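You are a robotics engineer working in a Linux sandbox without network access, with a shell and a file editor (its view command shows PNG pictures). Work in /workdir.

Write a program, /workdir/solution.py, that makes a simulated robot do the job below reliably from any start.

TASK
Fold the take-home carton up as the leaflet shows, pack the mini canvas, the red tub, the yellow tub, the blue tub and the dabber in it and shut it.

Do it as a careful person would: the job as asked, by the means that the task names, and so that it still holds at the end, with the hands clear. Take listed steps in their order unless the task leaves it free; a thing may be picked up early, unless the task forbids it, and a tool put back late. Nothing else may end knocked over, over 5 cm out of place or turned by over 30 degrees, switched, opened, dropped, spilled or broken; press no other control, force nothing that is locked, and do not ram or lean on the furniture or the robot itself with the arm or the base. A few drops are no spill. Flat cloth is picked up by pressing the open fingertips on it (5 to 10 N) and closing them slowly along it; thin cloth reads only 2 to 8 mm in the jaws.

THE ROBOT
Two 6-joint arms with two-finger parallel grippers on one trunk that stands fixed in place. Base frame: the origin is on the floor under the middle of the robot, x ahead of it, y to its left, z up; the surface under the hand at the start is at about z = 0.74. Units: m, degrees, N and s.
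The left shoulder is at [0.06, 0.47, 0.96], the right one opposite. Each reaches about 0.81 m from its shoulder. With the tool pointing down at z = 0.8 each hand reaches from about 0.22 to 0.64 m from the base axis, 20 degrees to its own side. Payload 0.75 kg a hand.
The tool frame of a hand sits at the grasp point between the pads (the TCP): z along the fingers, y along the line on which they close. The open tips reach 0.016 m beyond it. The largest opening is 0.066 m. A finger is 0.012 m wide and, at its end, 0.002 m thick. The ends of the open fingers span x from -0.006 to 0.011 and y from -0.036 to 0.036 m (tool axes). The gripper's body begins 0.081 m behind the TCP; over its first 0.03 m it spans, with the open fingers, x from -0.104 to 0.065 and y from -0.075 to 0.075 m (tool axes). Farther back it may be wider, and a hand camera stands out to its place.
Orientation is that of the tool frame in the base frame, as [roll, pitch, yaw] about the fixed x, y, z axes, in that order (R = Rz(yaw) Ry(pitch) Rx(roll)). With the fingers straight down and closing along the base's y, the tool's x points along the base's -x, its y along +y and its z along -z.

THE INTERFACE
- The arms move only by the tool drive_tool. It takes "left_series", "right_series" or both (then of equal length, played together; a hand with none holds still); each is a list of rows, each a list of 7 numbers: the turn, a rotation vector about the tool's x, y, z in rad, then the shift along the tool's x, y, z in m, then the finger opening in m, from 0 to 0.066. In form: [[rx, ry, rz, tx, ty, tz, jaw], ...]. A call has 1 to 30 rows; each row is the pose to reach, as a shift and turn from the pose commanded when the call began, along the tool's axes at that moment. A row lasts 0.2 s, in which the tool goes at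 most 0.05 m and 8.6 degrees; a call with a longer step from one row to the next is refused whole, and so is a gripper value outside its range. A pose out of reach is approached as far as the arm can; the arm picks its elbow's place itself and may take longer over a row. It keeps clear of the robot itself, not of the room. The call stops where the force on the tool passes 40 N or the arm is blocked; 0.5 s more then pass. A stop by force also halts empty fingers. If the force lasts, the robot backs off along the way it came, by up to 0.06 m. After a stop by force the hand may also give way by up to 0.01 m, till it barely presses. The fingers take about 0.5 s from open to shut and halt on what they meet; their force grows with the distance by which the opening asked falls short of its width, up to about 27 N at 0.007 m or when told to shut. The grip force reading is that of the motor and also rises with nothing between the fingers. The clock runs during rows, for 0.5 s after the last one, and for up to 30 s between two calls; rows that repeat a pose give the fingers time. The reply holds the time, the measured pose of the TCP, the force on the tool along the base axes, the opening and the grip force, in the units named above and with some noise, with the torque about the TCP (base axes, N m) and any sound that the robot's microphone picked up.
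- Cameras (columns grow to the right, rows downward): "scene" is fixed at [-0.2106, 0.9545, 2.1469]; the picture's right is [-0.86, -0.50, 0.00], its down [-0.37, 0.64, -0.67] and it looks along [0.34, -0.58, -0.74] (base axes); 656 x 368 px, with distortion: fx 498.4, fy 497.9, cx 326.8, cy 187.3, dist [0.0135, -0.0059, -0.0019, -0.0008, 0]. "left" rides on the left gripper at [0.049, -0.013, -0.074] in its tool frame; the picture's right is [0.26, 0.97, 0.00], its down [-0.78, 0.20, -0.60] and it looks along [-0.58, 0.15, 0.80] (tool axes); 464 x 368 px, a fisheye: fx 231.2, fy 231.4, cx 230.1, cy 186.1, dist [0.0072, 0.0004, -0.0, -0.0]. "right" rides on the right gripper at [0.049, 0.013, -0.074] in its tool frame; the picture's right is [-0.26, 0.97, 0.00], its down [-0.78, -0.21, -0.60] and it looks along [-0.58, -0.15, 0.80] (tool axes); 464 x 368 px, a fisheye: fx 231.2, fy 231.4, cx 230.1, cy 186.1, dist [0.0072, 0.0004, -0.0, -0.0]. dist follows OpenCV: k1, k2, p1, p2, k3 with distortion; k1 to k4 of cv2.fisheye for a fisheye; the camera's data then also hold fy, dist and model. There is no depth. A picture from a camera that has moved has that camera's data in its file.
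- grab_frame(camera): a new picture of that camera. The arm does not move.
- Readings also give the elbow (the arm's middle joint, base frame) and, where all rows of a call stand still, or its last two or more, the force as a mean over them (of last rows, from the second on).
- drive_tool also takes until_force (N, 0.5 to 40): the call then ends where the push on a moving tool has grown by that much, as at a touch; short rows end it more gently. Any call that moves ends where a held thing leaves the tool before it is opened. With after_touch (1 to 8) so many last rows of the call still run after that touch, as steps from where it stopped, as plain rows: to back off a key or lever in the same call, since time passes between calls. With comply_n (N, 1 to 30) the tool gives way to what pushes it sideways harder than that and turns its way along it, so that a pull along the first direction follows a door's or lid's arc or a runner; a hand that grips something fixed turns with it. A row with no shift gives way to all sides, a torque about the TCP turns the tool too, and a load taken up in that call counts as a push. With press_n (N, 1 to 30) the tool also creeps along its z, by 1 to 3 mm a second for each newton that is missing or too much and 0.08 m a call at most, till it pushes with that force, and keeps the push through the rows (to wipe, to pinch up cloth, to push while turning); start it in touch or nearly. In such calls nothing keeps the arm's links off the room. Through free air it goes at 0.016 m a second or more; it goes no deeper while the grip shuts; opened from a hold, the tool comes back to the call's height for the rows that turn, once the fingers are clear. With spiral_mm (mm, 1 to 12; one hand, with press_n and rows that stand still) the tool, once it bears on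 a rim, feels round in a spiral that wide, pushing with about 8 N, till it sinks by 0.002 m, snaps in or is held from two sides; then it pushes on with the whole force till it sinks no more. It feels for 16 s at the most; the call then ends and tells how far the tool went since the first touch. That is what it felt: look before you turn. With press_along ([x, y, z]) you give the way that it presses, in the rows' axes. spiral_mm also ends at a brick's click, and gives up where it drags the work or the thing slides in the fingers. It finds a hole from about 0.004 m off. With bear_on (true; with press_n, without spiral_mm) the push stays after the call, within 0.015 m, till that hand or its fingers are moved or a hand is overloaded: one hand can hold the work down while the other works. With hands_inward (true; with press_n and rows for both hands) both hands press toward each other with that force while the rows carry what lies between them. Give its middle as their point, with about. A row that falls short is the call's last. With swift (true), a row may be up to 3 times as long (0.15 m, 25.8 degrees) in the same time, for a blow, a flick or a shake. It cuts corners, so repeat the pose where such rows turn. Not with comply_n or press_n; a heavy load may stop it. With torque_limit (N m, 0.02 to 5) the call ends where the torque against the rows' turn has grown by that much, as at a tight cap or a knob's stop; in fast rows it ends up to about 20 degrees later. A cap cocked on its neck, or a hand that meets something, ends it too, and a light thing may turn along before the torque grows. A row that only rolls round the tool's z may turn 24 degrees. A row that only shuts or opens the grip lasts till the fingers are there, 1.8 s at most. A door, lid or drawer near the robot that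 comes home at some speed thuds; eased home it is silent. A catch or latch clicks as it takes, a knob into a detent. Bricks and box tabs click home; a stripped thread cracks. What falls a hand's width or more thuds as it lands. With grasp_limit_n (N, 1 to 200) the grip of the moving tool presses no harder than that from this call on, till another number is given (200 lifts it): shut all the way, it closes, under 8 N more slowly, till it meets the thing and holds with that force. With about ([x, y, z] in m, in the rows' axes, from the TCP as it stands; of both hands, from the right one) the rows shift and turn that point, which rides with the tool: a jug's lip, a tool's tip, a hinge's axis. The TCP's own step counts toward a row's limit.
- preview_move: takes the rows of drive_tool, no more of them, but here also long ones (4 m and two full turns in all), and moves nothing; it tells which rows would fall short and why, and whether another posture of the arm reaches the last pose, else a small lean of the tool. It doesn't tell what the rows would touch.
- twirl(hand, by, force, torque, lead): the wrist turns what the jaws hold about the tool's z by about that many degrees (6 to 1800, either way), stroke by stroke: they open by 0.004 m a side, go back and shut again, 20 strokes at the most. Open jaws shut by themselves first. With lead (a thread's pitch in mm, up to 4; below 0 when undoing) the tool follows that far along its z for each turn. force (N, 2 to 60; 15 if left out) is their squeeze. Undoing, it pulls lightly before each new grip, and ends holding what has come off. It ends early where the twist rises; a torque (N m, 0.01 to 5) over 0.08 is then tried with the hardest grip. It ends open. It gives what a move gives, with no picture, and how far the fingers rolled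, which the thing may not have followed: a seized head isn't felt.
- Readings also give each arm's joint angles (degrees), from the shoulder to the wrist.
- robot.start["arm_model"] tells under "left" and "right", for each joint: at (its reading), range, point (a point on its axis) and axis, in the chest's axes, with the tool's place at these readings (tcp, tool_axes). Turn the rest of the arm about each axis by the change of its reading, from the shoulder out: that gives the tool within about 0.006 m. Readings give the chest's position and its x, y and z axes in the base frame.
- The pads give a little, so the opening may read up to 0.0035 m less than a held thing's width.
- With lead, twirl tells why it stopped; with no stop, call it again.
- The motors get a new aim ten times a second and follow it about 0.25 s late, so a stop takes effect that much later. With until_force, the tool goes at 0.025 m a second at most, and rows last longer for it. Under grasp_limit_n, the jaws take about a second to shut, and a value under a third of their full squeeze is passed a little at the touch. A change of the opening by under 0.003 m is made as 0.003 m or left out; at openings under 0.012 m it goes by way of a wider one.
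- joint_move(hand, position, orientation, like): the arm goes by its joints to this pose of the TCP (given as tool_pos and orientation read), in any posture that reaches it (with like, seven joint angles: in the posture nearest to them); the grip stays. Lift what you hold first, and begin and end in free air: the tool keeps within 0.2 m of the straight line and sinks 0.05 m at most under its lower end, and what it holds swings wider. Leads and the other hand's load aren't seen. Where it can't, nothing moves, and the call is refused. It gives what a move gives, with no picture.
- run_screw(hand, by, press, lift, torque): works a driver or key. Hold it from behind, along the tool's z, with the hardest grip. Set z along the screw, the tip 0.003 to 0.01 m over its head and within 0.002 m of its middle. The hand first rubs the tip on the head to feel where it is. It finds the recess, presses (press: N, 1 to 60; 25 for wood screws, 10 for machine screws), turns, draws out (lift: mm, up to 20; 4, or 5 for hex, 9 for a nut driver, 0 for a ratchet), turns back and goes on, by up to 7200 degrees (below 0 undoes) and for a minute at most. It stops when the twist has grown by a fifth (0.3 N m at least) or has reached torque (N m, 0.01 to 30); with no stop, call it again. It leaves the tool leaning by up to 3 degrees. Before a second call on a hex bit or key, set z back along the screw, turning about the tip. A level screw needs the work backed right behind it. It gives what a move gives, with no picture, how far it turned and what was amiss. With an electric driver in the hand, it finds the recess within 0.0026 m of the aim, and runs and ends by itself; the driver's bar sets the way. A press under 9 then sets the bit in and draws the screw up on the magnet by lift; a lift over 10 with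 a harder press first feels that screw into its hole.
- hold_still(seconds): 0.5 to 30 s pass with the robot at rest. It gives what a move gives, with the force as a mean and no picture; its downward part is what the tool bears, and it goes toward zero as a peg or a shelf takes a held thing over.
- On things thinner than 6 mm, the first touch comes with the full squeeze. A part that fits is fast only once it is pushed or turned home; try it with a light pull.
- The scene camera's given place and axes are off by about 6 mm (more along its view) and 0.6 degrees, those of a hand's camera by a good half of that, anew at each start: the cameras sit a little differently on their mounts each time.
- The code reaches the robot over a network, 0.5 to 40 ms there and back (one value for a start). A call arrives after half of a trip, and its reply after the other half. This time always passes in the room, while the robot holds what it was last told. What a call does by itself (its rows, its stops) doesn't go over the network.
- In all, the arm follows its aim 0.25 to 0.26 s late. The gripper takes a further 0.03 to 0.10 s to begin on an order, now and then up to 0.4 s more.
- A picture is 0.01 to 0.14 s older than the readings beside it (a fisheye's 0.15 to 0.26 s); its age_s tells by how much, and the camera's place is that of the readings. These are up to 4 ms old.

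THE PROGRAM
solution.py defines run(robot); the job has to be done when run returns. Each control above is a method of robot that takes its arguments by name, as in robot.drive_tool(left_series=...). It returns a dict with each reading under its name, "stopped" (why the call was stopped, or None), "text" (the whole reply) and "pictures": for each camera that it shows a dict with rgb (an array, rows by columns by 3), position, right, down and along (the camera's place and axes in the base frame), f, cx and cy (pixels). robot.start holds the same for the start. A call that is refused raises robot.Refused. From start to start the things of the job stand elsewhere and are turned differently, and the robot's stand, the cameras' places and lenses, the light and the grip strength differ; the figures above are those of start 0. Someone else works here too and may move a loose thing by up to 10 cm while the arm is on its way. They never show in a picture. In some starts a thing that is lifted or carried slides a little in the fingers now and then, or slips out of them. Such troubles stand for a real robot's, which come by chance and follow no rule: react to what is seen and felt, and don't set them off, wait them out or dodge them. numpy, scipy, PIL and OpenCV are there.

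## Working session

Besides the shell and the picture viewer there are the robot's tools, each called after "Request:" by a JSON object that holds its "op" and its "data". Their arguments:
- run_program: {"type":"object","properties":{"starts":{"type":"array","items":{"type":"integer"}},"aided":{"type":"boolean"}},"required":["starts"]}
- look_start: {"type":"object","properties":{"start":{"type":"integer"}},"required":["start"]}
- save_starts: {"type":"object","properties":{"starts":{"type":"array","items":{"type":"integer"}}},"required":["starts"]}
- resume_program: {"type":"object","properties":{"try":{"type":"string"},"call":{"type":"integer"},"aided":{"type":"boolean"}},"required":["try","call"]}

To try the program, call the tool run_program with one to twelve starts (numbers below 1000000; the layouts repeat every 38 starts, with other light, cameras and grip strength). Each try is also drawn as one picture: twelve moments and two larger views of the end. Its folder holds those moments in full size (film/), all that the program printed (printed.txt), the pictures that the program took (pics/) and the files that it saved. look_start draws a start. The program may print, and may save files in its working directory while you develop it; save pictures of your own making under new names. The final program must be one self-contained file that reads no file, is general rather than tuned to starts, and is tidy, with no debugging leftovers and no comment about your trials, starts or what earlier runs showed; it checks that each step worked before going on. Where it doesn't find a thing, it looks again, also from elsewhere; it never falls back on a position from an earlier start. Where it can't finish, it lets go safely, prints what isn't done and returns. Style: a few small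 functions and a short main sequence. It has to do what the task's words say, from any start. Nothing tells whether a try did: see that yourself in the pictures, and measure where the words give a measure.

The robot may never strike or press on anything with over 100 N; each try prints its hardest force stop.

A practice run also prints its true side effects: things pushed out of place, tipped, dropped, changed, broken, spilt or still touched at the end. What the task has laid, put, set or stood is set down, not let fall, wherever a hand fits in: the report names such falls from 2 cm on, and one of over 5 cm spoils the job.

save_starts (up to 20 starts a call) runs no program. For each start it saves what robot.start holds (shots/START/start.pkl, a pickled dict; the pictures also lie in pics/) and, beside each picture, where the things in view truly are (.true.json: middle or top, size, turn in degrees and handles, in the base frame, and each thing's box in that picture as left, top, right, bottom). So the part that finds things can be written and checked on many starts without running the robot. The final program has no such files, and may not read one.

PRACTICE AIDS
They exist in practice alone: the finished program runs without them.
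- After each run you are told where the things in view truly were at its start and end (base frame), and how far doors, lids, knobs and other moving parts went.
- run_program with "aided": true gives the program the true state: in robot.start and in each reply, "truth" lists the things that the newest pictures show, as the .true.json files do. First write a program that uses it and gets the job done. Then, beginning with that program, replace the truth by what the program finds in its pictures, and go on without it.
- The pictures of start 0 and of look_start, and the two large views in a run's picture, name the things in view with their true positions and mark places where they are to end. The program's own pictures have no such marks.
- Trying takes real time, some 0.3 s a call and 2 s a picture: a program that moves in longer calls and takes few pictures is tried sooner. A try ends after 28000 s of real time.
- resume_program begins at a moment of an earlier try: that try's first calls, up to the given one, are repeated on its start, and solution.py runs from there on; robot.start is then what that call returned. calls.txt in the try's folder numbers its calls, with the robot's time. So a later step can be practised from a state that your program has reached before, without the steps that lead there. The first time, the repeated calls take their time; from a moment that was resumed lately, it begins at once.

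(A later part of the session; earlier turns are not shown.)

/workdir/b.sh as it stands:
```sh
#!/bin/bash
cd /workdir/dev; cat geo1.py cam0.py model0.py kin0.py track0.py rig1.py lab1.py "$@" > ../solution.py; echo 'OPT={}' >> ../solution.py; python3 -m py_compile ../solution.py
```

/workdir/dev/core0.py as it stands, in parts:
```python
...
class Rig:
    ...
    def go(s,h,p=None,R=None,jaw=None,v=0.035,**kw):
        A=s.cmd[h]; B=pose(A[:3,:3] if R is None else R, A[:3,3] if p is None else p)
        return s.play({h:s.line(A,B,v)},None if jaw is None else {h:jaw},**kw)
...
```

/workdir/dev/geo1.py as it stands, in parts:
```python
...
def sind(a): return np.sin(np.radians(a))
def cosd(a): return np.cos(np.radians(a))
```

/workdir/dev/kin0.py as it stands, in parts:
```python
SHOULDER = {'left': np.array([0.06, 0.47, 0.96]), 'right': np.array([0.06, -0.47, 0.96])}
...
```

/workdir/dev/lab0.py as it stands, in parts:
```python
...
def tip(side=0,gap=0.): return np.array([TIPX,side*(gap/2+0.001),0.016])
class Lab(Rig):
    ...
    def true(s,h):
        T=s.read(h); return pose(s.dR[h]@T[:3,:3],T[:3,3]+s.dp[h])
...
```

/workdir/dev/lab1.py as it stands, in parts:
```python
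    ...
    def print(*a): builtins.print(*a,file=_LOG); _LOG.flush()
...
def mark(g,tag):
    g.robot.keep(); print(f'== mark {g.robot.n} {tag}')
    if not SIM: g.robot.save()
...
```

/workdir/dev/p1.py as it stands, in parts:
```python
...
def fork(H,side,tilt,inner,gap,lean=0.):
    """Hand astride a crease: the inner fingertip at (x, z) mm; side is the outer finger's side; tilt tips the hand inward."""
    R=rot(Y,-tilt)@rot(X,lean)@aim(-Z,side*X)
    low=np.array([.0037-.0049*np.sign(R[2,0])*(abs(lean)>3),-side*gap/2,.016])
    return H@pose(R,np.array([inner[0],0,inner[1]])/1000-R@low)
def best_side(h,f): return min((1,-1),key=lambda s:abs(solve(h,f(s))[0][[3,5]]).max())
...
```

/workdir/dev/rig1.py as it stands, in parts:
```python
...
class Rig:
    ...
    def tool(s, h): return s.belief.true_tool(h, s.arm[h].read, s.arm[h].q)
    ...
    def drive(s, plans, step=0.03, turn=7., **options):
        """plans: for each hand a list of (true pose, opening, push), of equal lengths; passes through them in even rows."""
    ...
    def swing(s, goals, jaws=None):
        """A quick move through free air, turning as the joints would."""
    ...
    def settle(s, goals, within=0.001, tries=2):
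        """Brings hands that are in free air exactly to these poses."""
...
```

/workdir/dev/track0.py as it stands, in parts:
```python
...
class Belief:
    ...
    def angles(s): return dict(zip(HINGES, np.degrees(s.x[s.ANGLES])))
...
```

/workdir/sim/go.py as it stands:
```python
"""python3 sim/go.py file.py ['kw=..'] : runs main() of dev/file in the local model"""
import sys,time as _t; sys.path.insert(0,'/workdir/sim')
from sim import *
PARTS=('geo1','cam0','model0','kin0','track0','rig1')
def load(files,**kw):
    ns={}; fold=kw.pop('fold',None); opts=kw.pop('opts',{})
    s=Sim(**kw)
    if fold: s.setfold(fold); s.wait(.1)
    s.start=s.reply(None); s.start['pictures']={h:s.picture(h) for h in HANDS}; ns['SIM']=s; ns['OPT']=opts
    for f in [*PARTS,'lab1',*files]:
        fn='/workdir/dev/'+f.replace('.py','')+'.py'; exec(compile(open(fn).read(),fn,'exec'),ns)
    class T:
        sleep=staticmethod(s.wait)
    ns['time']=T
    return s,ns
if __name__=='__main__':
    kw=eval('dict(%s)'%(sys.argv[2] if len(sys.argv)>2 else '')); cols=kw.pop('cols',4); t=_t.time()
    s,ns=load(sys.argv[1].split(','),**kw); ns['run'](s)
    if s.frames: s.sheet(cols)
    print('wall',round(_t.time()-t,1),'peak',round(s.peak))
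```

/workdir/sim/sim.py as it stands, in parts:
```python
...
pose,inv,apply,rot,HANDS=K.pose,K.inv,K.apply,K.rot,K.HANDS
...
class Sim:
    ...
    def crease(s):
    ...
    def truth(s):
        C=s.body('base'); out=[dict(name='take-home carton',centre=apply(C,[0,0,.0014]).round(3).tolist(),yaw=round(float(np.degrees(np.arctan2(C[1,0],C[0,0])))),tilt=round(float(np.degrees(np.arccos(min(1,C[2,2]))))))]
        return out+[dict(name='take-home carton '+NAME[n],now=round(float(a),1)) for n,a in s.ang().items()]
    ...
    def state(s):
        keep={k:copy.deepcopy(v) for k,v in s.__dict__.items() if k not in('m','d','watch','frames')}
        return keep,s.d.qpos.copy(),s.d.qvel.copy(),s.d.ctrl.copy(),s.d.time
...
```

```bash
cd /workdir; cat > dev/p3.py <<'EOF'
def rim(L,th): return np.array([L*cosd(th)+1.4*sind(th),L*sind(th)-1.4-1.4*cosd(th)])
class Fork:
    def __init__(s,g,h,n,v,L,lean=0,side=None):
        s.g,s.h,s.n,s.v,s.L=g,h,n,v,L; s.H=crease(g,n,v/1000); s.a=g.arm[h]
        s.lean=lean*np.sign(s.H[:3,1]@(s.H[:3,3]-SHOULDER[h]))
        s.sd=side or best_side(h,lambda k:fork(s.H,k,20,(-5,0),OPEN,s.lean))
    def at(s,tilt,inner,gap): return fork(s.H,s.sd,tilt,inner,gap/1000,s.lean)
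    def see(s,tag): s.g.see(s.h,tag); s.H=crease(s.g,s.n,s.v/1000); return s.g.belief.angles()[s.n]
    def come(s):
        g=s.g; g.swing({s.h:s.at(-2.7,(-8,45),66)},{s.h:OPEN}); return s.see('high')
    def stroke(s,gain,N=20,S=12,d=7,m=6,log=3,look=False):
        g,h,L=s.g,s.h,s.L; th=g.belief.angles()[s.n]; t0=-2.7 if th<6 else -1
        w0=min(66,rim(L,th)[0]+d+m)
        T=s.at(t0,(-d,6),w0); g.go(h,T,w0/1000); g.settle({h:T}); th=s.see('low')
        T=s.at(t0,(-d,4),w0); g.settle({h:T},tries=1)
        g.drive({h:[(s.at(t0,(-d,0),w0),w0/1000,(0,0,-k*N)) for k in(.3,1,1)]}); g.state('pressed',h)
        if look:
            s.see('pressed'); T=inv(s.H)@g.tool(h); print('  tips',(apply(T,tip(-s.sd,s.a.gap))*1000).round(1),(apply(T,tip(s.sd,s.a.gap))*1000).round(1))
        e=rim(L,th)+[d,0]; b=e[1]*cosd(t0)-e[0]*sind(t0); w=np.sqrt(e@e-b*b); jaw=(w-9)/1000
        g.drive({h:[(s.at(t0,(-d,0),w),jaw,(0,0,-N))]*2},grasp_limit_n=S); g.state('squeezed',h)
        seq=[]
        for k in np.linspace(0,1,7)[1:]**1.3:
            e=rim(L,th+gain*k)+[d,0]; w=np.sqrt(e@e-b*b); t=np.degrees(np.arctan2(e[1],e[0])-np.arctan2(b,w))
            seq.append((s.at(t,(-d,0),w),max(0,w-9)/1000,(0,0,-N+3)))
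        for i in range(0,6,6//log): g.drive({h:seq[i:i+6//log]}); g.state('roll',h)
        g.go(h,s.at(t/2,(-d,0),w+4),(w+4)/1000,(0,0,-5),grasp_limit_n=200); g.go(h,s.at(t/4,(-d,5),66),OPEN); th=s.see('free'); g.state('free',h); return th
    def squeeze(s,top=135,N=6,log=True):
        g,h,L=s.g,s.h,s.L; th=g.belief.angles()[s.n]; w0=rim(L,th)[0]+4+6; e=L*sind(th)
        T=s.at(0,(-4,5),w0); g.go(h,T,w0/1000); g.settle({h:T},.002,1)
        g.go(h,s.at(0,(-3,0),w0),None,(0,0,-N)); g.state('down',h); seq=[]
        for t in np.linspace(0,1,6)[1:]:
            w=L*cosd(th)*(1-t); phi=np.degrees(np.arctan2(e,w)); tau=(top-90)*min(1,t*1.2)*.5; r=L-np.hypot(e,w); A=phi+tau
            seq.append((s.at(tau,(r*cosd(A)-3,r*sind(A)-1),w+3),max(0,w-5)/1000,(0,0,-N)))
        for tau in ((top-90)*.75,top-90): A=90+tau; seq.append((s.at(tau,(r*cosd(A)-2,r*sind(A)-2),3),0,(0,0,-4)))
        for x in ([seq[:2],seq[2:4],seq[4:5],seq[5:]] if log else [seq]): g.drive({h:x}); g.state('squeeze',h)
        g.go(h,s.at(-10,(r*cosd(80)-3,r),3),0); g.go(h,s.at(-10,(-12,r+5),40),.04); th=s.see('free'); g.state('free',h); return th
EOF
cat > dev/f4.py <<'EOF'
def main(g):
    f=Fork(g,'right',OPT.get('n','sideL'),OPT.get('v',-30),48.5,OPT.get('lean',0)); th=f.come(); mark(g,'come')
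    for k in range(4):
        th=f.stroke(20 if th<4 else 42,S=OPT.get('S',12),N=OPT.get('N',20),look=th<4); mark(g,'stroke')
        if th>25: break
    if th>20: f.squeeze()
EOF
python3 sim/go.py p1,p3,f4 "C=(.418,-.075,2),off=1,edge=.22,mu_f=1.,cols=6" | cut -c1-200
```

```text
 see right high 0.97 err [ 0.1 -1.4  1.5] [ 2.9  3.5 -1. ] off by [ 0.2  0.1 -0.3]
== mark 2 come
 see right low 0.96 err [ 0.1 -1.3  1.5] [ 2.6  3.5 -1.1] off by [ 0.1  0.2 -0.1]
#8 pressed t=6.6 | r [-116 -31  1] e[-1 -1 0] F[-4 -5 28] gap 61.5/0 | | [0.418, -0.075, 0.741] 2 0
       r:p>table[1,1,-23] r:m>base[0,0,-1] 
 see right pressed 0.96 err [ 0.  -1.3  1.5] [ 2.5  3.5 -1.1] off by [ 0.1  0.2 -0.1]
  tips [-6.2  1.  -0.1] [55.3  1.4 -2.8]
#10 squeezed t=7.7 | r [-114 -31  2] e[-1 -1 0] F[-5 -6 28] gap 51.4/12 | | [0.419, -0.075, 0.742] 2 0
       r:p>sideL[13,1,1] r:m>base[-10,2,-22] 
#11 roll t=8.6 | r [-114 -31  3] e[-1 -1 -0] F[-4 -6 23] gap 51.0/12 | sideL=5 | [0.419, -0.075, 0.742] 2 0
       r:p>sideL[13,2,4] r:m>base[-11,1,-21] 
#12 roll t=9.5 | r [-113 -32  6] e[0 -1 -0] F[-3 -5 22] gap 45.8/0 | | [0.419, -0.074, 0.742] 2 0
       r:m>base[1,2,-16] 
#13 roll t=10.4 | r [-112 -32  9] e[0 -1 -1] F[-3 -5 21] gap 45.1/0 | | [0.419, -0.074, 0.742] 2 0
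       r:m>base[1,2,-16] 
 see right free 0.96 err [-0.1 -1.3  1. ] [ 2.5  3.  -1.7] off by [ 0.1  0.1 -0.1]
#16 free t=12.3 | r [-121 -28  12] e[1 2 2] F[3 5 -8] gap 66.0/0 | | [0.422, -0.074, 0.741] 2 0
        
== mark 16 stroke
 see right low 0.96 err [ 0.  -1.3  1. ] [ 2.2  3.9 -1.1] off by [ 0.1  0.2 -0.1]
#22 pressed t=16.4 | r [-116 -32  1] e[-1 -1 0] F[-3 -4 32] gap 61.3/0 | | [0.422, -0.073, 0.742] 2 0
       r:m>base[3,3,-31] 
 see right pressed 0.96 err [ 0.1 -1.3  1.1] [ 2.2  4.4 -1.2] off by [ 0.1  0.1 -0.1]
  tips [-5.6  1.5 -0.1] [55.6  1.2 -2.6]
#24 squeezed t=17.5 | r [-114 -31  2] e[-1 -1 0] F[-5 -7 32] gap 52.8/12 | | [0.423, -0.074, 0.742] 2 0
       r:p>sideL[14,1,0] r:m>base[-9,2,-27] 
#25 roll t=18.4 | r [-114 -31  4] e[-1 -1 0] F[-4 -6 27] gap 52.5/12 | sideL=5 | [0.423, -0.074, 0.742] 2 0
       r:p>sideL[14,-1,3] r:m>base[-11,4,-25] 
#26 roll t=19.3 | r [-111 -32  6] e[2 -1 -0] F[-3 -5 25] gap 45.7/0 | | [0.423, -0.073, 0.742] 2 0
       r:m>base[1,2,-20] 
#27 roll t=20.2 | r [-110 -32  9] e[2 -1 -0] F[-3 -5 24] gap 45.1/0 | | [0.423, -0.073, 0.742] 2 0
       r:m>base[1,2,-20] 
 see right free 0.96 err [-0.3 -1.5  1.5] [ 3.2  2.2 -1.8] off by [ 0.1  0.3 -0.1]
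#30 free t=22.1 | r [-122 -31  7] e[-1 -1 -3] F[3 5 -8] gap 66.0/0 | | [0.426, -0.073, 0.741] 3 0
        
== mark 30 stroke
 see right low 0.96 err [-0.1 -1.4  1.6] [ 2.9  3.1 -1.1] off by [ 0.1  0.3 -0. ]
#35 pressed t=25.5 | r [-116 -31  1] e[-1 -1 0] F[-3 -4 30] gap 61.5/0 | | [0.426, -0.073, 0.742] 3 0
       r:p>table[1,2,-18] r:m>base[0,0,-11] 
 see right pressed 0.96 err [-0.1 -1.3  1.6] [ 2.9  2.9 -1.1] off by [ 0.1  0.2 -0.1]
  tips [-5.9  1.7 -0.1] [55.6  1.7 -2.7]
#37 squeezed t=26.7 | r [-114 -33  2] e[-1 -1 0] F[-6 -6 30] gap 52.5/12 | | [0.426, -0.072, 0.742] 3 0
       r:p>sideL[13,1,0] r:m>base[-10,2,-24] 
#38 roll t=27.6 | r [-114 -32  4] e[-2 -1 0] F[-4 -5 25] gap 51.6/12 | sideL=4 | [0.426, -0.072, 0.741] 3 0
       r:p>sideL[14,1,2] r:m>base[-11,2,-22] 
#39 roll t=28.5 | r [-112 -32  6] e[0 -1 -0] F[-3 -5 24] gap 45.6/0 | sideL=2 | [0.426, -0.072, 0.742] 3 0
       r:m>base[2,2,-18] 
#40 roll t=29.4 | r [-111 -32  9] e[0 -1 -1] F[-3 -5 23] gap 45.0/0 | sideL=2 | [0.426, -0.072, 0.742] 3 0
       r:m>base[1,2,-18] 
 see right free 0.96 err [-0.1 -1.3  1.3] [ 2.7  3.  -1.7] off by [ 0.1  0.2 -0.1]
#43 free t=31.2 | r [-121 -30  10] e[-0 0 -0] F[3 5 -8] gap 66.0/0 | sideL=2 | [0.429, -0.071, 0.741] 3 0
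        
== mark 43 stroke
 see right low 0.96 err [ 0.  -1.3  1.4] [ 2.4  4.  -1.1] off by [ 0.1  0.2 -0.1]
#47 pressed t=33.9 | r [-117 -31  1] e[-1 -1 0] F[-3 -4 30] gap 61.5/0 | sideL=2 | [0.429, -0.071, 0.741] 3 0
       r:p>table[1,0,-28] 
 see right pressed 0.96 err [-0.  -1.3  1.4] [ 2.3  3.9 -1.1] off by [ 0.1  0.2 -0.1]
  tips [-5.6  1.1 -0. ] [55.9  1.2 -2.8]
#49 squeezed t=35.1 | r [-114 -31  2] e[-2 -1 0] F[-6 -6 30] gap 51.1/12 | sideL=2 | [0.429, -0.071, 0.742] 3 0
       r:p>sideL[14,1,0] r:m>base[-9,2,-24] 
#50 roll t=36.0 | r [-114 -31  4] e[-2 -1 0] F[-5 -5 25] gap 50.8/12 | sideL=7 | [0.429, -0.071, 0.742] 3 0
       r:p>sideL[14,2,3] r:m>base[-11,1,-23] 
#51 roll t=36.9 | r [-114 -31  6] e[-1 -1 -0] F[-3 -4 23] gap 45.8/0 | sideL=3 | [0.43, -0.071, 0.742] 3 0
       r:m>base[3,1,-19] 
#52 roll t=37.8 | r [-113 -31  9] e[-1 -1 -1] F[-4 -4 23] gap 44.9/0 | sideL=3 | [0.43, -0.071, 0.742] 3 0
       r:m>base[2,1,-18] 
 see right free 0.96 err [-0.2 -1.5  1.7] [ 3.4  2.  -1.8] off by [ 0.1  0.3 -0.1]
#55 free t=39.6 | r [-122 -30  10] e[0 0 0] F[3 4 -8] gap 66.0/0 | sideL=3 | [0.434, -0.07, 0.741] 4 0
        
== mark 55 stroke
== mark 55 end
wall 11.7 peak 33
```

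```bash
cd /workdir; python3 - <<'EOF'
import json,glob
for s in range(20):
    T={}
    for f in glob.glob(f'shots/{s}/pics/*.true.json'):
        for t in json.load(open(f))['things']: T[t['name']]=t
    c=T['take-home carton']; print(s,c['centre'][:2],c['yaw'],*[(n.split()[0],T[n]['centre'][:2],T[n]['yaw']) for n in('mini canvas','dabber','red tub','blue tub') if n in T])
EOF
cat > dev/f4.py <<'EOF'
def main(g):
    c=g.truth['carton']['centre']; o=min([((.418,-.075),dict(S=12,N=20))]+VAR,key=lambda v:np.hypot(v[0][0]-c[0],v[0][1]-c[1]))[1]; print(o)
    f=Fork(g,'right',OPT.get('n','sideL'),OPT.get('v',-30),48.5,OPT.get('lean',0)); th=f.come(); mark(g,'come')
    for k in range(3):
        th=f.stroke(20 if th<4 else 42,S=o['S'],N=o['N'],look=th<4); mark(g,'stroke')
        if th>25: break
    if th>20: f.squeeze()
VAR=[]
EOF
```

```text
0 [0.484, -0.184] 19.0 ('mini', [0.512, -0.541], -134.0) ('dabber', [0.433, -0.458], -44.0) ('red', [0.449, 0.401], -155.0) ('blue', [0.51, 0.27], -75.0)
1 [0.439, -0.062] 16.0 ('mini', [0.466, -0.38], 76.0) ('dabber', [0.576, -0.412], 166.0) ('red', [0.318, 0.373], -61.0) ('blue', [0.443, 0.444], 19.0)
2 [0.442, -0.051] -16.0 ('mini', [0.51, -0.366], 70.0) ('dabber', [0.617, -0.409], 160.0) ('red', [0.523, 0.503], 144.0) ('blue', [0.438, 0.387], -136.0)
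3 [0.48, -0.109] -6.0 ('mini', [0.686, -0.398], -26.0) ('dabber', [0.632, -0.499], 64.0) ('red', [0.441, 0.325], -79.0) ('blue', [0.582, 0.352], 1.0)
4 [0.394, -0.141] -16.0 ('mini', [0.539, -0.444], -99.0) ('dabber', [0.426, -0.421], -9.0) ('red', [0.461, 0.34], 54.0) ('blue', [0.345, 0.425], 134.0)
5 [0.474, -0.113] 0.0 ('mini', [0.42, -0.383], 2.0) ('dabber', [0.42, -0.498], 92.0) ('red', [0.386, 0.467], 177.0) ('blue', [0.377, 0.324], -103.0)
6 [0.449, -0.066] -17.0 ('mini', [0.516, -0.457], 175.0) ('dabber', [0.531, -0.343], -95.0) ('red', [0.5, 0.515], 167.0) ('blue', [0.467, 0.375], -113.0)
7 [0.465, -0.055] 29.0 ('mini', [0.42, -0.318], 60.0) ('dabber', [0.518, -0.379], 150.0) ('red', [0.566, 0.543], 127.0) ('blue', [0.451, 0.455], -153.0)
8 [0.376, -0.053] -5.0 ('mini', [0.491, -0.358], 94.0) ('dabber', [0.606, -0.355], -176.0) ('red', [0.341, 0.435], -110.0) ('blue', [0.476, 0.386], -30.0)
9 [0.422, -0.07] 35.0 ('mini', [0.543, -0.386], -89.0) ('dabber', [0.427, -0.383], 1.0) ('red', [0.356, 0.432], -88.0) ('blue', [0.5, 0.437], -8.0)
10 [0.393, -0.104] 13.0 ('mini', [0.592, -0.386], -63.0) ('dabber', [0.488, -0.434], 27.0) ('red', [0.482, 0.366], -94.0) ('blue', [0.625, 0.357], -14.0)
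11 [0.391, -0.121] 0.0 ('mini', [0.353, -0.409], 57.0) ('dabber', [0.446, -0.477], 147.0) ('red', [0.39, 0.338], -98.0) ('blue', [0.533, 0.318], -18.0)
12 [0.402, -0.095] 15.0 ('mini', [0.394, -0.395], 9.0) ('dabber', [0.407, -0.509], 99.0) ('red', [0.346, 0.372], -106.0) ('blue', [0.484, 0.333], -26.0)
13 [0.433, -0.133] 15.0 ('mini', [0.462, -0.443], -117.0) ('dabber', [0.362, -0.386], -27.0) ('red', [0.326, 0.466], -173.0) ('blue', [0.344, 0.323], -93.0)
14 [0.345, -0.093] 7.0 ('mini', [0.345, -0.439], 101.0) ('dabber', [0.459, -0.423], -169.0) ('red', [0.287, 0.366], -84.0) ('blue', [0.43, 0.381], -4.0)
15 [0.418, -0.075] 2.0 ('mini', [0.511, -0.337], -70.0) ('dabber', [0.401, -0.372], 20.0) ('red', [0.462, 0.522], 165.0) ('blue', [0.426, 0.383], -115.0)
16 [0.495, -0.158] 17.0 ('mini', [0.442, -0.446], 69.0) ('dabber', [0.548, -0.492], 159.0) ('red', [0.41, 0.275], -89.0) ('blue', [0.554, 0.279], -9.0)
17 [0.426, -0.073] -15.0 ('mini', [0.581, -0.421], -121.0) ('dabber', [0.485, -0.358], -31.0) ('red', [0.502, 0.498], 132.0) ('blue', [0.395, 0.402], -148.0)
18 [0.378, -0.072] 6.0 ('mini', [0.502, -0.435], -124.0) ('dabber', [0.41, -0.366], -34.0) ('red', [0.416, 0.445], -112.0) ('blue', [0.549, 0.391], -32.0)
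19 [0.436, -0.06] -1.0 ('mini', [0.614, -0.393], -74.0) ('dabber', [0.502, -0.42], 16.0) ('red', [0.341, 0.364], -64.0) ('blue', [0.471, 0.427], 16.0)
```

```bash
cd /workdir; sed -i 's/^VAR=\[\]/VAR=[((.436,-.06),dict(S=17,N=22)),((.391,-.121),dict(S=9,N=16))]/' dev/f4.py; ./b.sh p1.py p3.py f4.py
```

```text
(no output)
```

Request:
{"op": "run_program", "data": {"starts": [15,19,11], "aided": true}}

```text
start 15: the program ran to its end; ended at 39 s after 43 calls; force stops 0; side effects: none; picture: runs/019_start15/film.png
truly, at the start (base frame, m): take-home carton middle [0.418, -0.075, 0.741], turned 2.0 degrees; mini canvas middle [0.511, -0.337, 0.754], turned -70.0 degrees; take-home carton inside top [0.418, -0.073, 0.743], turned 2.0 degrees; red tub middle [0.462, 0.522, 0.756], turned 165.0 degrees; yellow tub middle [0.444, 0.453, 0.756], turned -155.0 degrees; blue tub middle [0.426, 0.383, 0.756], turned -115.0 degrees; dabber middle [0.401, -0.372, 0.754], turned 20.0 degrees; take-home carton left side middle [0.303, -0.08, 0.741], turned to 0.0 degrees (shut 90.0, open 0.0); take-home carton left front ear middle [0.308, -0.202, 0.741], turned to -0.0 degrees (shut 90.0, open 0.0); take-home carton left back ear middle [0.298, 0.04, 0.741], turned to 0.0 degrees (shut 90.0, open 0.0); take-home carton front wall middle [0.423, -0.196, 0.741], turned to -0.0 degrees (shut 90.0, open 0.0); take-home carton back wall middle [0.413, 0.046, 0.741], turned to -0.0 degrees (shut 90.0, open 0.0); take-home carton wall top middle [0.424, -0.223, 0.741], turned to -0.0 degrees (shut 90.0, open 0.0); take-home carton inner wall middle [0.425, -0.25, 0.741], turned to 0.0 degrees (shut 90.0, open 0.0); take-home carton right side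 middle [0.534, -0.07, 0.741], turned to 0.0 degrees (shut 90.0, open 0.0); take-home carton lid flap middle [0.404, 0.272, 0.741], turned to 0.0 degrees (shut 90.0, open 0.0)
truly, at the end (base frame, m): take-home carton middle [0.43, -0.072, 0.742], turned 3.0 degrees; mini canvas middle [0.511, -0.337, 0.754], turned -70.0 degrees; take-home carton inside top [0.429, -0.071, 0.743], turned 3.0 degrees; red tub middle [0.462, 0.522, 0.756], turned 165.0 degrees; yellow tub middle [0.444, 0.453, 0.756], turned -155.0 degrees; blue tub middle [0.426, 0.383, 0.756], turned -115.0 degrees; dabber middle [0.401, -0.372, 0.754], turned 20.0 degrees; take-home carton left side middle [0.315, -0.079, 0.75], turned to 19.7 degrees (shut 90.0, open 0.0); take-home carton left front ear middle [0.323, -0.201, 0.75], turned to -0.0 degrees (shut 90.0, open 0.0); take-home carton left back ear middle [0.308, 0.041, 0.75], turned to 0.0 degrees (shut 90.0, open 0.0); take-home carton front wall middle [0.437, -0.193, 0.742], turned to 0.0 degrees (shut 90.0, open 0.0); take-home carton wall top middle [0.438, -0.22, 0.742], turned to 0.0 degrees (shut 90.0, open 0.0); take-home carton back wall middle [0.422, 0.048, 0.741], turned to -0.0 degrees (shut 90.0, open 0.0); take-home carton inner wall middle [0.44, -0.247, 0.742], turned to -0.0 degrees (shut 90.0, open 0.0); take-home carton right side middle [0.545, -0.066, 0.741], turned to -0.0 degrees (shut 90.0, open 0.0); take-home carton right front ear middle [0.552, -0.188, 0.742], turned to 0.0 degrees (shut 90.0, open 0.0)
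truly, parts that move: take-home carton left side turns from 90 (shut) to 0 (open) degrees: 0 at the start, 0 to 45 on the way, 19.7 at the end; take-home carton left front ear turns from 90 (shut) to 0 (open) degrees: -0 at the start, -0 to -0 on the way, -0 at the end; take-home carton left back ear turns from 90 (shut) to 0 (open) degrees: 0 at the start, 0 to 0 on the way, 0 at the end; take-home carton front wall turns from 90 (shut) to 0 (open) degrees: -0 at the start, -0 to -0 on the way, 0 at the end; take-home carton back wall turns from 90 (shut) to 0 (open) degrees: -0 at the start, -0 to -0 on the way, -0 at the end; take-home carton wall top turns from 90 (shut) to 0 (open) degrees: -0 at the start, -0 to -0 on the way, 0 at the end; take-home carton inner wall turns from 90 (shut) to 0 (open) degrees: 0 at the start, 0 to 0 on the way, -0 at the end; take-home carton right side turns from 90 (shut) to 0 (open) degrees: 0 at the start, 0 to 0 on the way, -0 at the end

start 19: the program ran to its end; ended at 38 s after 43 calls; force stops 2, the hardest at 44 N; side effects: none; picture: runs/019_start19/film.png
truly, at the start (base frame, m): take-home carton middle [0.436, -0.06, 0.741], turned -1.0 degrees; mini canvas middle [0.614, -0.393, 0.754], turned -74.0 degrees; take-home carton inside top [0.436, -0.059, 0.743], turned -1.0 degrees; red tub middle [0.341, 0.364, 0.756], turned -64.0 degrees; yellow tub middle [0.406, 0.395, 0.756], turned -24.0 degrees; blue tub middle [0.471, 0.427, 0.756], turned 16.0 degrees; dabber middle [0.502, -0.42, 0.754], turned 16.0 degrees; take-home carton left side middle [0.32, -0.059, 0.741], turned to 0.0 degrees (shut 90.0, open 0.0); take-home carton left front ear middle [0.319, -0.182, 0.741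], turned to -0.0 degrees (shut 90.0, open 0.0); take-home carton front wall middle [0.434, -0.181, 0.741], turned to -0.0 degrees (shut 90.0, open 0.0); take-home carton left back ear middle [0.322, 0.061, 0.741], turned to 0.0 degrees (shut 90.0, open 0.0); take-home carton left lid wing middle [0.333, 0.18, 0.741], turned to 0.0 degrees (shut 90.0, open 0.0); take-home carton wall top middle [0.434, -0.209, 0.741], turned to -0.0 degrees (shut 90.0, open 0.0); take-home carton back wall middle [0.437, 0.06, 0.741], turned to -0.0 degrees (shut 90.0, open 0.0); take-home carton inner wall middle [0.434, -0.236, 0.741], turned to 0.0 degrees (shut 90.0, open 0.0); take-home carton lid middle [0.439, 0.176, 0.741], turned to 0.0 degrees (shut 90.0, open 0.0)
truly, at the end (base frame, m): take-home carton middle [0.445, -0.059, 0.741], turned 0.0 degrees; mini canvas middle [0.614, -0.393, 0.754], turned -74.0 degrees; take-home carton inside top [0.445, -0.057, 0.743], turned 0.0 degrees; red tub middle [0.341, 0.364, 0.756], turned -64.0 degrees; yellow tub middle [0.406, 0.395, 0.756], turned -24.0 degrees; blue tub middle [0.471, 0.427, 0.756], turned 16.0 degrees; dabber middle [0.502, -0.42, 0.754], turned 16.0 degrees; take-home carton left side middle [0.33, -0.059, 0.744], turned to 5.4 degrees (shut 90.0, open 0.0); take-home carton left front ear middle [0.33, -0.182, 0.744], turned to 0.1 degrees (shut 90.0, open 0.0); take-home carton left back ear middle [0.33, 0.061, 0.744], turned to 0.1 degrees (shut 90.0, open 0.0); take-home carton front wall middle [0.446, -0.18, 0.742], turned to 0.1 degrees (shut 90.0, open 0.0); take-home carton wall top middle [0.446, -0.207, 0.742], turned to -0.0 degrees (shut 90.0, open 0.0); take-home carton inner wall middle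 [0.446, -0.234, 0.742], turned to -0.0 degrees (shut 90.0, open 0.0); take-home carton back wall middle [0.445, 0.062, 0.741], turned to 0.0 degrees (shut 90.0, open 0.0); take-home carton right side middle [0.561, -0.059, 0.742], turned to 0.0 degrees (shut 90.0, open 0.0); take-home carton right front ear middle [0.561, -0.181, 0.742], turned to 0.0 degrees (shut 90.0, open 0.0)
truly, parts that move: take-home carton left side turns from 90 (shut) to 0 (open) degrees: 0 at the start, 0 to 21.3 on the way, 5.4 at the end; take-home carton left front ear turns from 90 (shut) to 0 (open) degrees: -0 at the start, -0 to 0.1 on the way, 0.1 at the end; take-home carton front wall turns from 90 (shut) to 0 (open) degrees: -0 at the start, -0 to 0.1 on the way, 0.1 at the end; take-home carton left back ear turns from 90 (shut) to 0 (open) degrees: 0 at the start, 0 to 0.1 on the way, 0.1 at the end; take-home carton left lid wing turns from 90 (shut) to 0 (open) degrees: 0 at the start, 0 to 0 on the way, 0 at the end; take-home carton wall top turns from 90 (shut) to 0 (open) degrees: -0 at the start, -0 to -0 on the way, -0 at the end; take-home carton back wall turns from 90 (shut) to 0 (open) degrees: -0 at the start, -0 to 0.1 on the way, 0 at the end; take-home carton inner wall turns from 90 (shut) to 0 (open) degrees: 0 at the start, 0 to 0 on the way, -0 at the end

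start 11: the program ran to its end; ended at 38 s after 44 calls; force stops 0; side effects: none; picture: runs/019_start11/film.png
truly, at the start (base frame, m): take-home carton middle [0.391, -0.121, 0.741], turned 0.0 degrees; mini canvas middle [0.353, -0.409, 0.754], turned 57.0 degrees; take-home carton inside top [0.391, -0.119, 0.743], turned 0.0 degrees; red tub middle [0.39, 0.338, 0.756], turned -98.0 degrees; yellow tub middle [0.461, 0.328, 0.756], turned -58.0 degrees; blue tub middle [0.533, 0.318, 0.756], turned -18.0 degrees; dabber middle [0.446, -0.477, 0.754], turned 147.0 degrees; take-home carton left lid wing middle [0.284, 0.118, 0.741], turned to 0.0 degrees (shut 90.0, open 0.0); take-home carton lid middle [0.39, 0.115, 0.741], turned to 0.0 degrees (shut 90.0, open 0.0); take-home carton lid flap middle [0.389, 0.226, 0.741], turned to 0.0 degrees (shut 90.0, open 0.0); take-home carton left back ear middle [0.275, -0.001, 0.741], turned to 0.0 degrees (shut 90.0, open 0.0); take-home carton back wall middle [0.39, 0.0, 0.741], turned to -0.0 degrees (shut 90.0, open 0.0); take-home carton right lid wing middle [0.495, 0.119, 0.741], turned to 0.0 degrees (shut 90.0, open 0.0); take-home carton left side middle [0.276, -0.122, 0.741], turned to 0.0 degrees (shut 90.0, open 0.0); take-home carton left front ear middle [0.277, -0.244, 0.741], turned to -0.0 degrees (shut 90.0, open 0.0); take-home carton front wall middle [0.392, -0.242, 0.741], turned to -0.0 degrees (shut 90.0, open 0.0)
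truly, at the end (base frame, m): take-home carton middle [0.401, -0.119, 0.742], turned 1.0 degrees; mini canvas middle [0.353, -0.409, 0.754], turned 57.0 degrees; take-home carton inside top [0.401, -0.117, 0.743], turned 1.0 degrees; red tub middle [0.39, 0.338, 0.756], turned -98.0 degrees; yellow tub middle [0.461, 0.328, 0.756], turned -58.0 degrees; blue tub middle [0.533, 0.318, 0.756], turned -18.0 degrees; dabber middle [0.446, -0.477, 0.754], turned 147.0 degrees; take-home carton left side middle [0.286, -0.122, 0.744], turned to 4.9 degrees (shut 90.0, open 0.0); take-home carton left front ear middle [0.289, -0.244, 0.744], turned to 0.0 degrees (shut 90.0, open 0.0); take-home carton left back ear middle [0.283, -0.001, 0.744], turned to 0.0 degrees (shut 90.0, open 0.0); take-home carton front wall middle [0.404, -0.24, 0.742], turned to 0.0 degrees (shut 90.0, open 0.0); take-home carton wall top middle [0.405, -0.267, 0.742], turned to -0.0 degrees (shut 90.0, open 0.0); take-home carton back wall middle [0.399, 0.002, 0.742], turned to -0.0 degrees (shut 90.0, open 0.0); take-home carton inner wall middle [0.406, -0.294, 0.742], turned to -0.0 degrees (shut 90.0, open 0.0); take-home carton right side middle [0.517, -0.116, 0.742], turned to -0.0 degrees (shut 90.0, open 0.0); take-home carton right front ear middle [0.52, -0.239, 0.742], turned to 0.0 degrees (shut 90.0, open 0.0)
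truly, parts that move: take-home carton left lid wing turns from 90 (shut) to 0 (open) degrees: 0 at the start, 0 to 0 on the way, 0 at the end; take-home carton lid turns from 90 (shut) to 0 (open) degrees: 0 at the start, 0 to 0 on the way, 0 at the end; take-home carton lid flap turns from 90 (shut) to 0 (open) degrees: 0 at the start, 0 to 0 on the way, 0 at the end; take-home carton left back ear turns from 90 (shut) to 0 (open) degrees: 0 at the start, 0 to 0 on the way, 0 at the end; take-home carton back wall turns from 90 (shut) to 0 (open) degrees: -0 at the start, -0 to -0 on the way, -0 at the end; take-home carton right lid wing turns from 90 (shut) to 0 (open) degrees: 0 at the start, 0 to 0 on the way, 0 at the end; take-home carton left side turns from 90 (shut) to 0 (open) degrees: 0 at the start, 0 to 22.6 on the way, 4.9 at the end; take-home carton left front ear turns from 90 (shut) to 0 (open) degrees: -0 at the start, -0 to -0 on the way, 0 at the end
```

```bash
cd /workdir; for s in 15 19 11; do echo == $s; cut -c1-190 runs/019_start$s/log.txt; done
```

```text
== 15
{'S': 12, 'N': 20}
 see right high 0.95 err [0.9 0.7 0.1] [-2.   1.3  0. ]
== mark 2 come
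 see right low 0.93 err [ 0.9  0.7 -0.1] [-1.6  0.6  0.4]
#8 pressed t=7.5 | r [-116 -32  2] e[-1 -2 1] F[-3 -1 36] gap 61.6/0 | | [0.418, -0.075, 0.741] 2.0 0
 see right pressed 0.93 err [ 1.   0.7 -0.2] [-1.8  0.7  0.1]
  tips [-5.6  1.8  0.1] [55.9  1.5 -2.6]
#10 squeezed t=8.8 | r [-113 -32  1] e[-0 -2 -0] F[-6 -4 30] gap 53.7/10 | | [0.418, -0.075, 0.741] 2.0 0
#11 roll t=9.7 | r [-113 -32  4] e[-0 -2 0] F[-4 -5 27] gap 53.5/12 | sideL=5 | [0.418, -0.075, 0.741] 2.0 0
#12 roll t=10.6 | r [-112 -32  7] e[-0 -2 0] F[-6 -7 28] gap 53.2/11 | sideL=12 | [0.418, -0.075, 0.741] 2.0 0
#13 roll t=11.5 | r [-111 -32  10] e[-0 -2 -0] F[-8 -8 29] gap 52.7/11 | sideL=20 | [0.418, -0.075, 0.741] 2.0 0
 see right free 0.92 err [1.2 0.7 0.4] [-1.1  0.2  1. ]
#16 free t=14.2 | r [-118 -31  11] e[2 -2 1] F[4 7 -5] gap 65.9/0 | sideL=3 | [0.42, -0.075, 0.742] 3.0 0
== mark 16 stroke
 see right low 0.94 err [1.  0.8 0.6] [-1.4 -0.8  0.3]
#22 pressed t=18.9 | r [-115 -31  1] e[0 -1 -0] F[-2 -4 36] gap 61.6/0 | sideL=3 | [0.42, -0.075, 0.741] 3.0 0
 see right pressed 0.92 err [1.  0.7 0.6] [-1.3 -0.9  0.4]
  tips [-7.3  1.5  0.1] [54.2  1.3 -3. ]
#24 squeezed t=20.7 | r [-112 -31  2] e[1 -1 0] F[-5 -6 36] gap 55.1/12 | sideL=4 | [0.42, -0.075, 0.741] 3.0 0
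#25 roll t=21.6 | r [-112 -31  4] e[0 -2 0] F[-6 -7 28] gap 54.8/12 | sideL=9 | [0.42, -0.075, 0.741] 3.0 0
#26 roll t=22.5 | r [-111 -31  7] e[1 -2 0] F[-6 -8 29] gap 54.5/11 | sideL=16 | [0.42, -0.075, 0.741] 3.0 0
#27 roll t=23.9 | r [-110 -32  10] e[1 -2 1] F[-9 -10 30] gap 54.0/12 | sideL=25 | [0.42, -0.075, 0.741] 3.0 0
 see right free 0.94 err [1.3 0.7 0.6] [-1.5 -0.2  0.7]
#30 free t=26.5 | r [-118 -30  12] e[1 0 2] F[6 6 -5] gap 65.9/0 | sideL=6 | [0.421, -0.074, 0.742] 3.0 0
== mark 30 stroke
 see right low 0.92 err [1.2 0.8 0.6] [-1.8 -0.6  0.2]
#36 pressed t=31.3 | r [-116 -28  3] e[-0 2 0] F[-4 -3 34] gap 60.5/0 | sideL=6 | [0.421, -0.074, 0.741] 3.0 0
#37 squeezed t=32.2 | r [-112 -28  2] e[0 2 0] F[-6 -7 32] gap 53.7/9 | sideL=7 | [0.421, -0.074, 0.741] 3.0 0
#38 roll t=33.2 | r [-112 -28  7] e[0 2 0] F[-5 -7 27] gap 53.2/12 | sideL=17 | [0.421, -0.074, 0.741] 3.0 0
#39 roll t=34.6 | r [-111 -28  12] e[1 2 -0] F[-8 -10 28] gap 52.1/12 | sideL=32 | [0.422, -0.074, 0.741] 3.0 0
#40 roll t=36.6 | r [-110 -29  17] e[-3 3 -1] F[-6 -6 29] gap 44.8/9 | sideL=45 | [0.422, -0.074, 0.741] 2.0 0
 see right free 0.94 err [ 1.8  0.6 -0.1] [-0.9  1.7  0.6]
#43 free t=38.9 | r [-124 -28  14] e[2 2 1] F[7 7 -4] gap 65.6/0 | sideL=20 | [0.43, -0.072, 0.742] 3.0 0
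== mark 43 stroke
== mark 43 end
== 19
{'S': 17, 'N': 22}
 see right high 0.96 err [-0.9 -0.1 -0.5] [ 0.8 -1.2 -1.9]
== mark 2 come
 see right low 0.93 err [-0.9 -0.  -0.6] [ 1.  -1.5 -1.3]
#8 pressed t=7.1 | r [-116 -32  1] e[-1 -2 -0] F[-1 -2 34] gap 61.7/0 | | [0.436, -0.06, 0.741] -1.0 0
 see right pressed 0.93 err [-0.9 -0.  -0.7] [ 0.8 -1.5 -0.9]
  tips [-5.6  2.1 -0.1] [56.   1.2 -2.9]
#10 squeezed t=8.5 | r [-113 -32  1] e[-1 -2 -0] F[-5 -8 31] gap 53.6/15 | | [0.436, -0.06, 0.741] -1.0 0
#11 roll t=9.4 | r [-113 -32  4] e[-1 -2 0] F[-5 -7 27] gap 53.3/14 | sideL=6 | [0.436, -0.06, 0.741] -1.0 0
#12 roll t=10.9 | r [-115 -32  6] e[-2 -2 -0] F[-6 -10 27] gap 48.0/14 | sideL=11 | [0.437, -0.06, 0.741] -1.0 0
#13 roll t=11.9 | r [-113 -33  8] e[-0 -2 -1] F[-6 -10 27] gap 44.3/0 | | [0.437, -0.06, 0.741] -1.0 0
 see right free 0.94 err [-1.   0.1 -0.2] [ 0.4 -2.5 -1.1]
#16 free t=14.1 | r [-118 -28  16] e[4 2 6] F[6 8 -3] gap 66.0/0 | | [0.44, -0.059, 0.742] 0.0 0
== mark 16 stroke
 see right low 0.93 err [-1.   0.  -0.2] [ 0.7 -3.1 -1.2]
#22 pressed t=19.6 | r [-118 -30  1] e[-3 -0 -0] F[-6 -8 34] gap 62.0/0 | | [0.44, -0.059, 0.741] 0.0 0
 see right pressed 0.92 err [-1.   0.  -0.1] [ 0.6 -3.1 -0.9]
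  tips [-4.4 -0.2 -0.1] [57.6  0.5 -2.8]
#24 squeezed t=21.2 | r [-114 -30  2] e[-1 -0 0] F[-6 -6 37] gap 52.4/16 | | [0.44, -0.059, 0.741] 0.0 0
#25 roll t=22.1 | r [-114 -30  4] e[-2 -0 0] F[-5 -7 30] gap 52.1/16 | sideL=5 | [0.44, -0.059, 0.741] 0.0 0
#26 roll t=23.2 | r [-113 -30  6] e[-1 -1 -0] F[-6 -9 30] gap 51.8/15 | sideL=12 | [0.44, -0.059, 0.741] 0.0 0
#27 roll t=24.1 | r [-112 -31  9] e[-1 -1 -1] F[-10 -10 32] gap 51.5/14 | sideL=20 | [0.44, -0.059, 0.741] 0.0 0
   !! stopped in row 2 (right hand): the force on the tool passed its limit at 44 N (the readings are from after the stop); the commanded pose is now the measured one ['stopped in row 2 (rig
 see right free 0.93 err [-0.8 -0.  -0.1] [ 0.6 -2.5 -1.3]
#30 free t=25.9 | r [-116 -30  8] e[2 -1 -2] F[5 8 -4] gap 66.0/0 | sideL=3 | [0.441, -0.059, 0.741] 0.0 0
== mark 30 stroke
 see right low 0.93 err [-0.9 -0.  -0.2] [ 0.6 -2.8 -1.4]
   !! stopped in row 3 (right hand): the force on the tool passed its limit at 40 N (the readings are from after the stop); the commanded pose is now the measured one ['stopped in row 3 (rig
#35 pressed t=30.8 | r [-117 -30  1] e[0 0 0] F[3 3 0] gap 61.7/0 | sideL=3 | [0.442, -0.059, 0.741] 0.0 0
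 see right pressed 0.94 err [-0.8 -0.  -0.3] [ 1.1 -3.  -1.2]
  tips [-6.1 -0.2  0. ] [55.6  1.2 -2.9]
#37 squeezed t=32.1 | r [-113 -30  1] e[-3 -0 -0] F[-5 -5 31] gap 53.3/15 | sideL=3 | [0.44, -0.059, 0.741] 0.0 0
#38 roll t=33.3 | r [-113 -30  3] e[-3 -0 -0] F[-6 -8 30] gap 53.0/14 | sideL=8 | [0.44, -0.059, 0.741] 0.0 0
#39 roll t=34.3 | r [-112 -31  6] e[-2 -1 -0] F[-6 -8 31] gap 52.7/14 | sideL=15 | [0.44, -0.059, 0.741] 0.0 0
#40 roll t=35.7 | r [-114 -31  8] e[-3 -1 -1] F[-7 -9 33] gap 47.1/3 | sideL=21 | [0.442, -0.059, 0.741] 0.0 0
 see right free 0.93 err [-0.8  0.1 -0.4] [ 0.1 -2.  -1.4]
#43 free t=38.0 | r [-121 -32  10] e[1 -3 0] F[6 7 -4] gap 66.0/0 | sideL=5 | [0.445, -0.059, 0.741] 0.0 0
== mark 43 stroke
== mark 43 end
== 11
{'S': 9, 'N': 16}
 see right high 0.85 err [ 1.9  0.4 -0.3] [-4.1  5.5  0.8]
== mark 2 come
 see right low 0.84 err [ 1.9  0.4 -0.6] [-3.8  4.4  1. ]
#8 pressed t=7.6 | r [-117 -29  2] e[-1 0 1] F[-4 -8 32] gap 61.8/0 | | [0.391, -0.121, 0.741] 0.0 0
 see right pressed 0.78 err [ 2.   0.4 -0.7] [-4.4  4.6  0.8]
  tips [-5.  -0.4  0.6] [56.7 -1.2 -1.8]
#10 squeezed t=8.9 | r [-113 -29  2] e[-0 1 1] F[-6 -7 28] gap 53.4/9 | | [0.391, -0.121, 0.741] 0.0 0
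#11 roll t=9.8 | r [-113 -29  4] e[-1 1 1] F[-4 -7 24] gap 53.1/8 | sideL=5 | [0.391, -0.121, 0.741] 0.0 0
#12 roll t=10.8 | r [-113 -29  7] e[-1 0 1] F[-6 -7 24] gap 52.8/7 | sideL=12 | [0.391, -0.121, 0.741] 0.0 0
#13 roll t=12.2 | r [-110 -29  10] e[2 1 0] F[-3 -7 22] gap 46.1/0 | | [0.391, -0.121, 0.741] 0.0 0
 see right free 0.84 err [ 2.1  0.1 -0.1] [-2.9  4.   1.1]
#16 free t=13.9 | r [-118 -28  12] e[2 2 2] F[4 5 -6] gap 65.9/0 | | [0.394, -0.12, 0.742] 1.0 0
== mark 16 stroke
 see right low 0.77 err [1.9 0.5 0.2] [-3.5  2.8  0.6]
#22 pressed t=19.4 | r [-117 -27  2] e[-1 2 1] F[-5 -6 30] gap 61.8/0 | | [0.394, -0.12, 0.741] 1.0 0
 see right pressed 0.80 err [2.  0.4 0.2] [-3.3  3.   0.7]
  tips [-5.5 -2.9  0.7] [56.3 -2.4 -1.8]
#24 squeezed t=20.8 | r [-113 -27  2] e[-0 3 1] F[-7 -7 27] gap 53.8/10 | | [0.394, -0.12, 0.741] 1.0 0
#25 roll t=21.7 | r [-113 -27  4] e[-0 2 1] F[-5 -7 24] gap 53.8/9 | sideL=5 | [0.394, -0.12, 0.741] 1.0 0
#26 roll t=22.6 | r [-112 -27  7] e[-0 3 1] F[-5 -6 22] gap 53.4/8 | sideL=12 | [0.394, -0.12, 0.741] 1.0 0
#27 roll t=23.6 | r [-111 -27  11] e[-0 3 1] F[-7 -6 22] gap 52.8/6 | sideL=20 | [0.394, -0.12, 0.741] 1.0 0
 see right free 0.85 err [ 2.3  0.2 -0.2] [-2.7  4.3  1. ]
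#30 free t=25.7 | r [-117 -27  13] e[4 2 3] F[5 6 -5] gap 65.6/0 | sideL=3 | [0.397, -0.12, 0.742] 1.0 0
== mark 30 stroke
 see right low 0.82 err [2.3 0.3 0.1] [-3.3  4.6  1.2]
#36 pressed t=31.1 | r [-118 -27  3] e[-3 3 2] F[-8 -8 37] gap 61.1/0 | sideL=3 | [0.397, -0.12, 0.741] 1.0 0
 see right pressed 0.76 err [ 2.1  0.5 -0. ] [-3.8  3.9  1. ]
  tips [-3.  -2.3  0.6] [58.  -2.9 -1.7]
#38 squeezed t=32.5 | r [-114 -28  3] e[-1 2 1] F[-7 -8 35] gap 51.2/10 | sideL=3 | [0.397, -0.12, 0.742] 1.0 0
#39 roll t=33.4 | r [-114 -27  5] e[-1 2 1] F[-9 -9 29] gap 50.9/9 | sideL=8 | [0.397, -0.12, 0.741] 1.0 0
#40 roll t=34.3 | r [-114 -27  8] e[-1 2 1] F[-9 -9 28] gap 50.6/8 | sideL=15 | [0.397, -0.12, 0.741] 1.0 0
#41 roll t=35.5 | r [-113 -27  11] e[-1 2 1] F[-8 -9 27] gap 50.2/6 | sideL=23 | [0.397, -0.12, 0.741] 1.0 0
 see right free 0.90 err [ 2.3  0.3 -0.6] [-3.3  4.6  0.9]
#44 free t=37.6 | r [-120 -27  11] e[1 4 1] F[5 4 -5] gap 65.9/0 | sideL=5 | [0.401, -0.119, 0.742] 1.0 0
== mark 44 stroke
== mark 44 end
```

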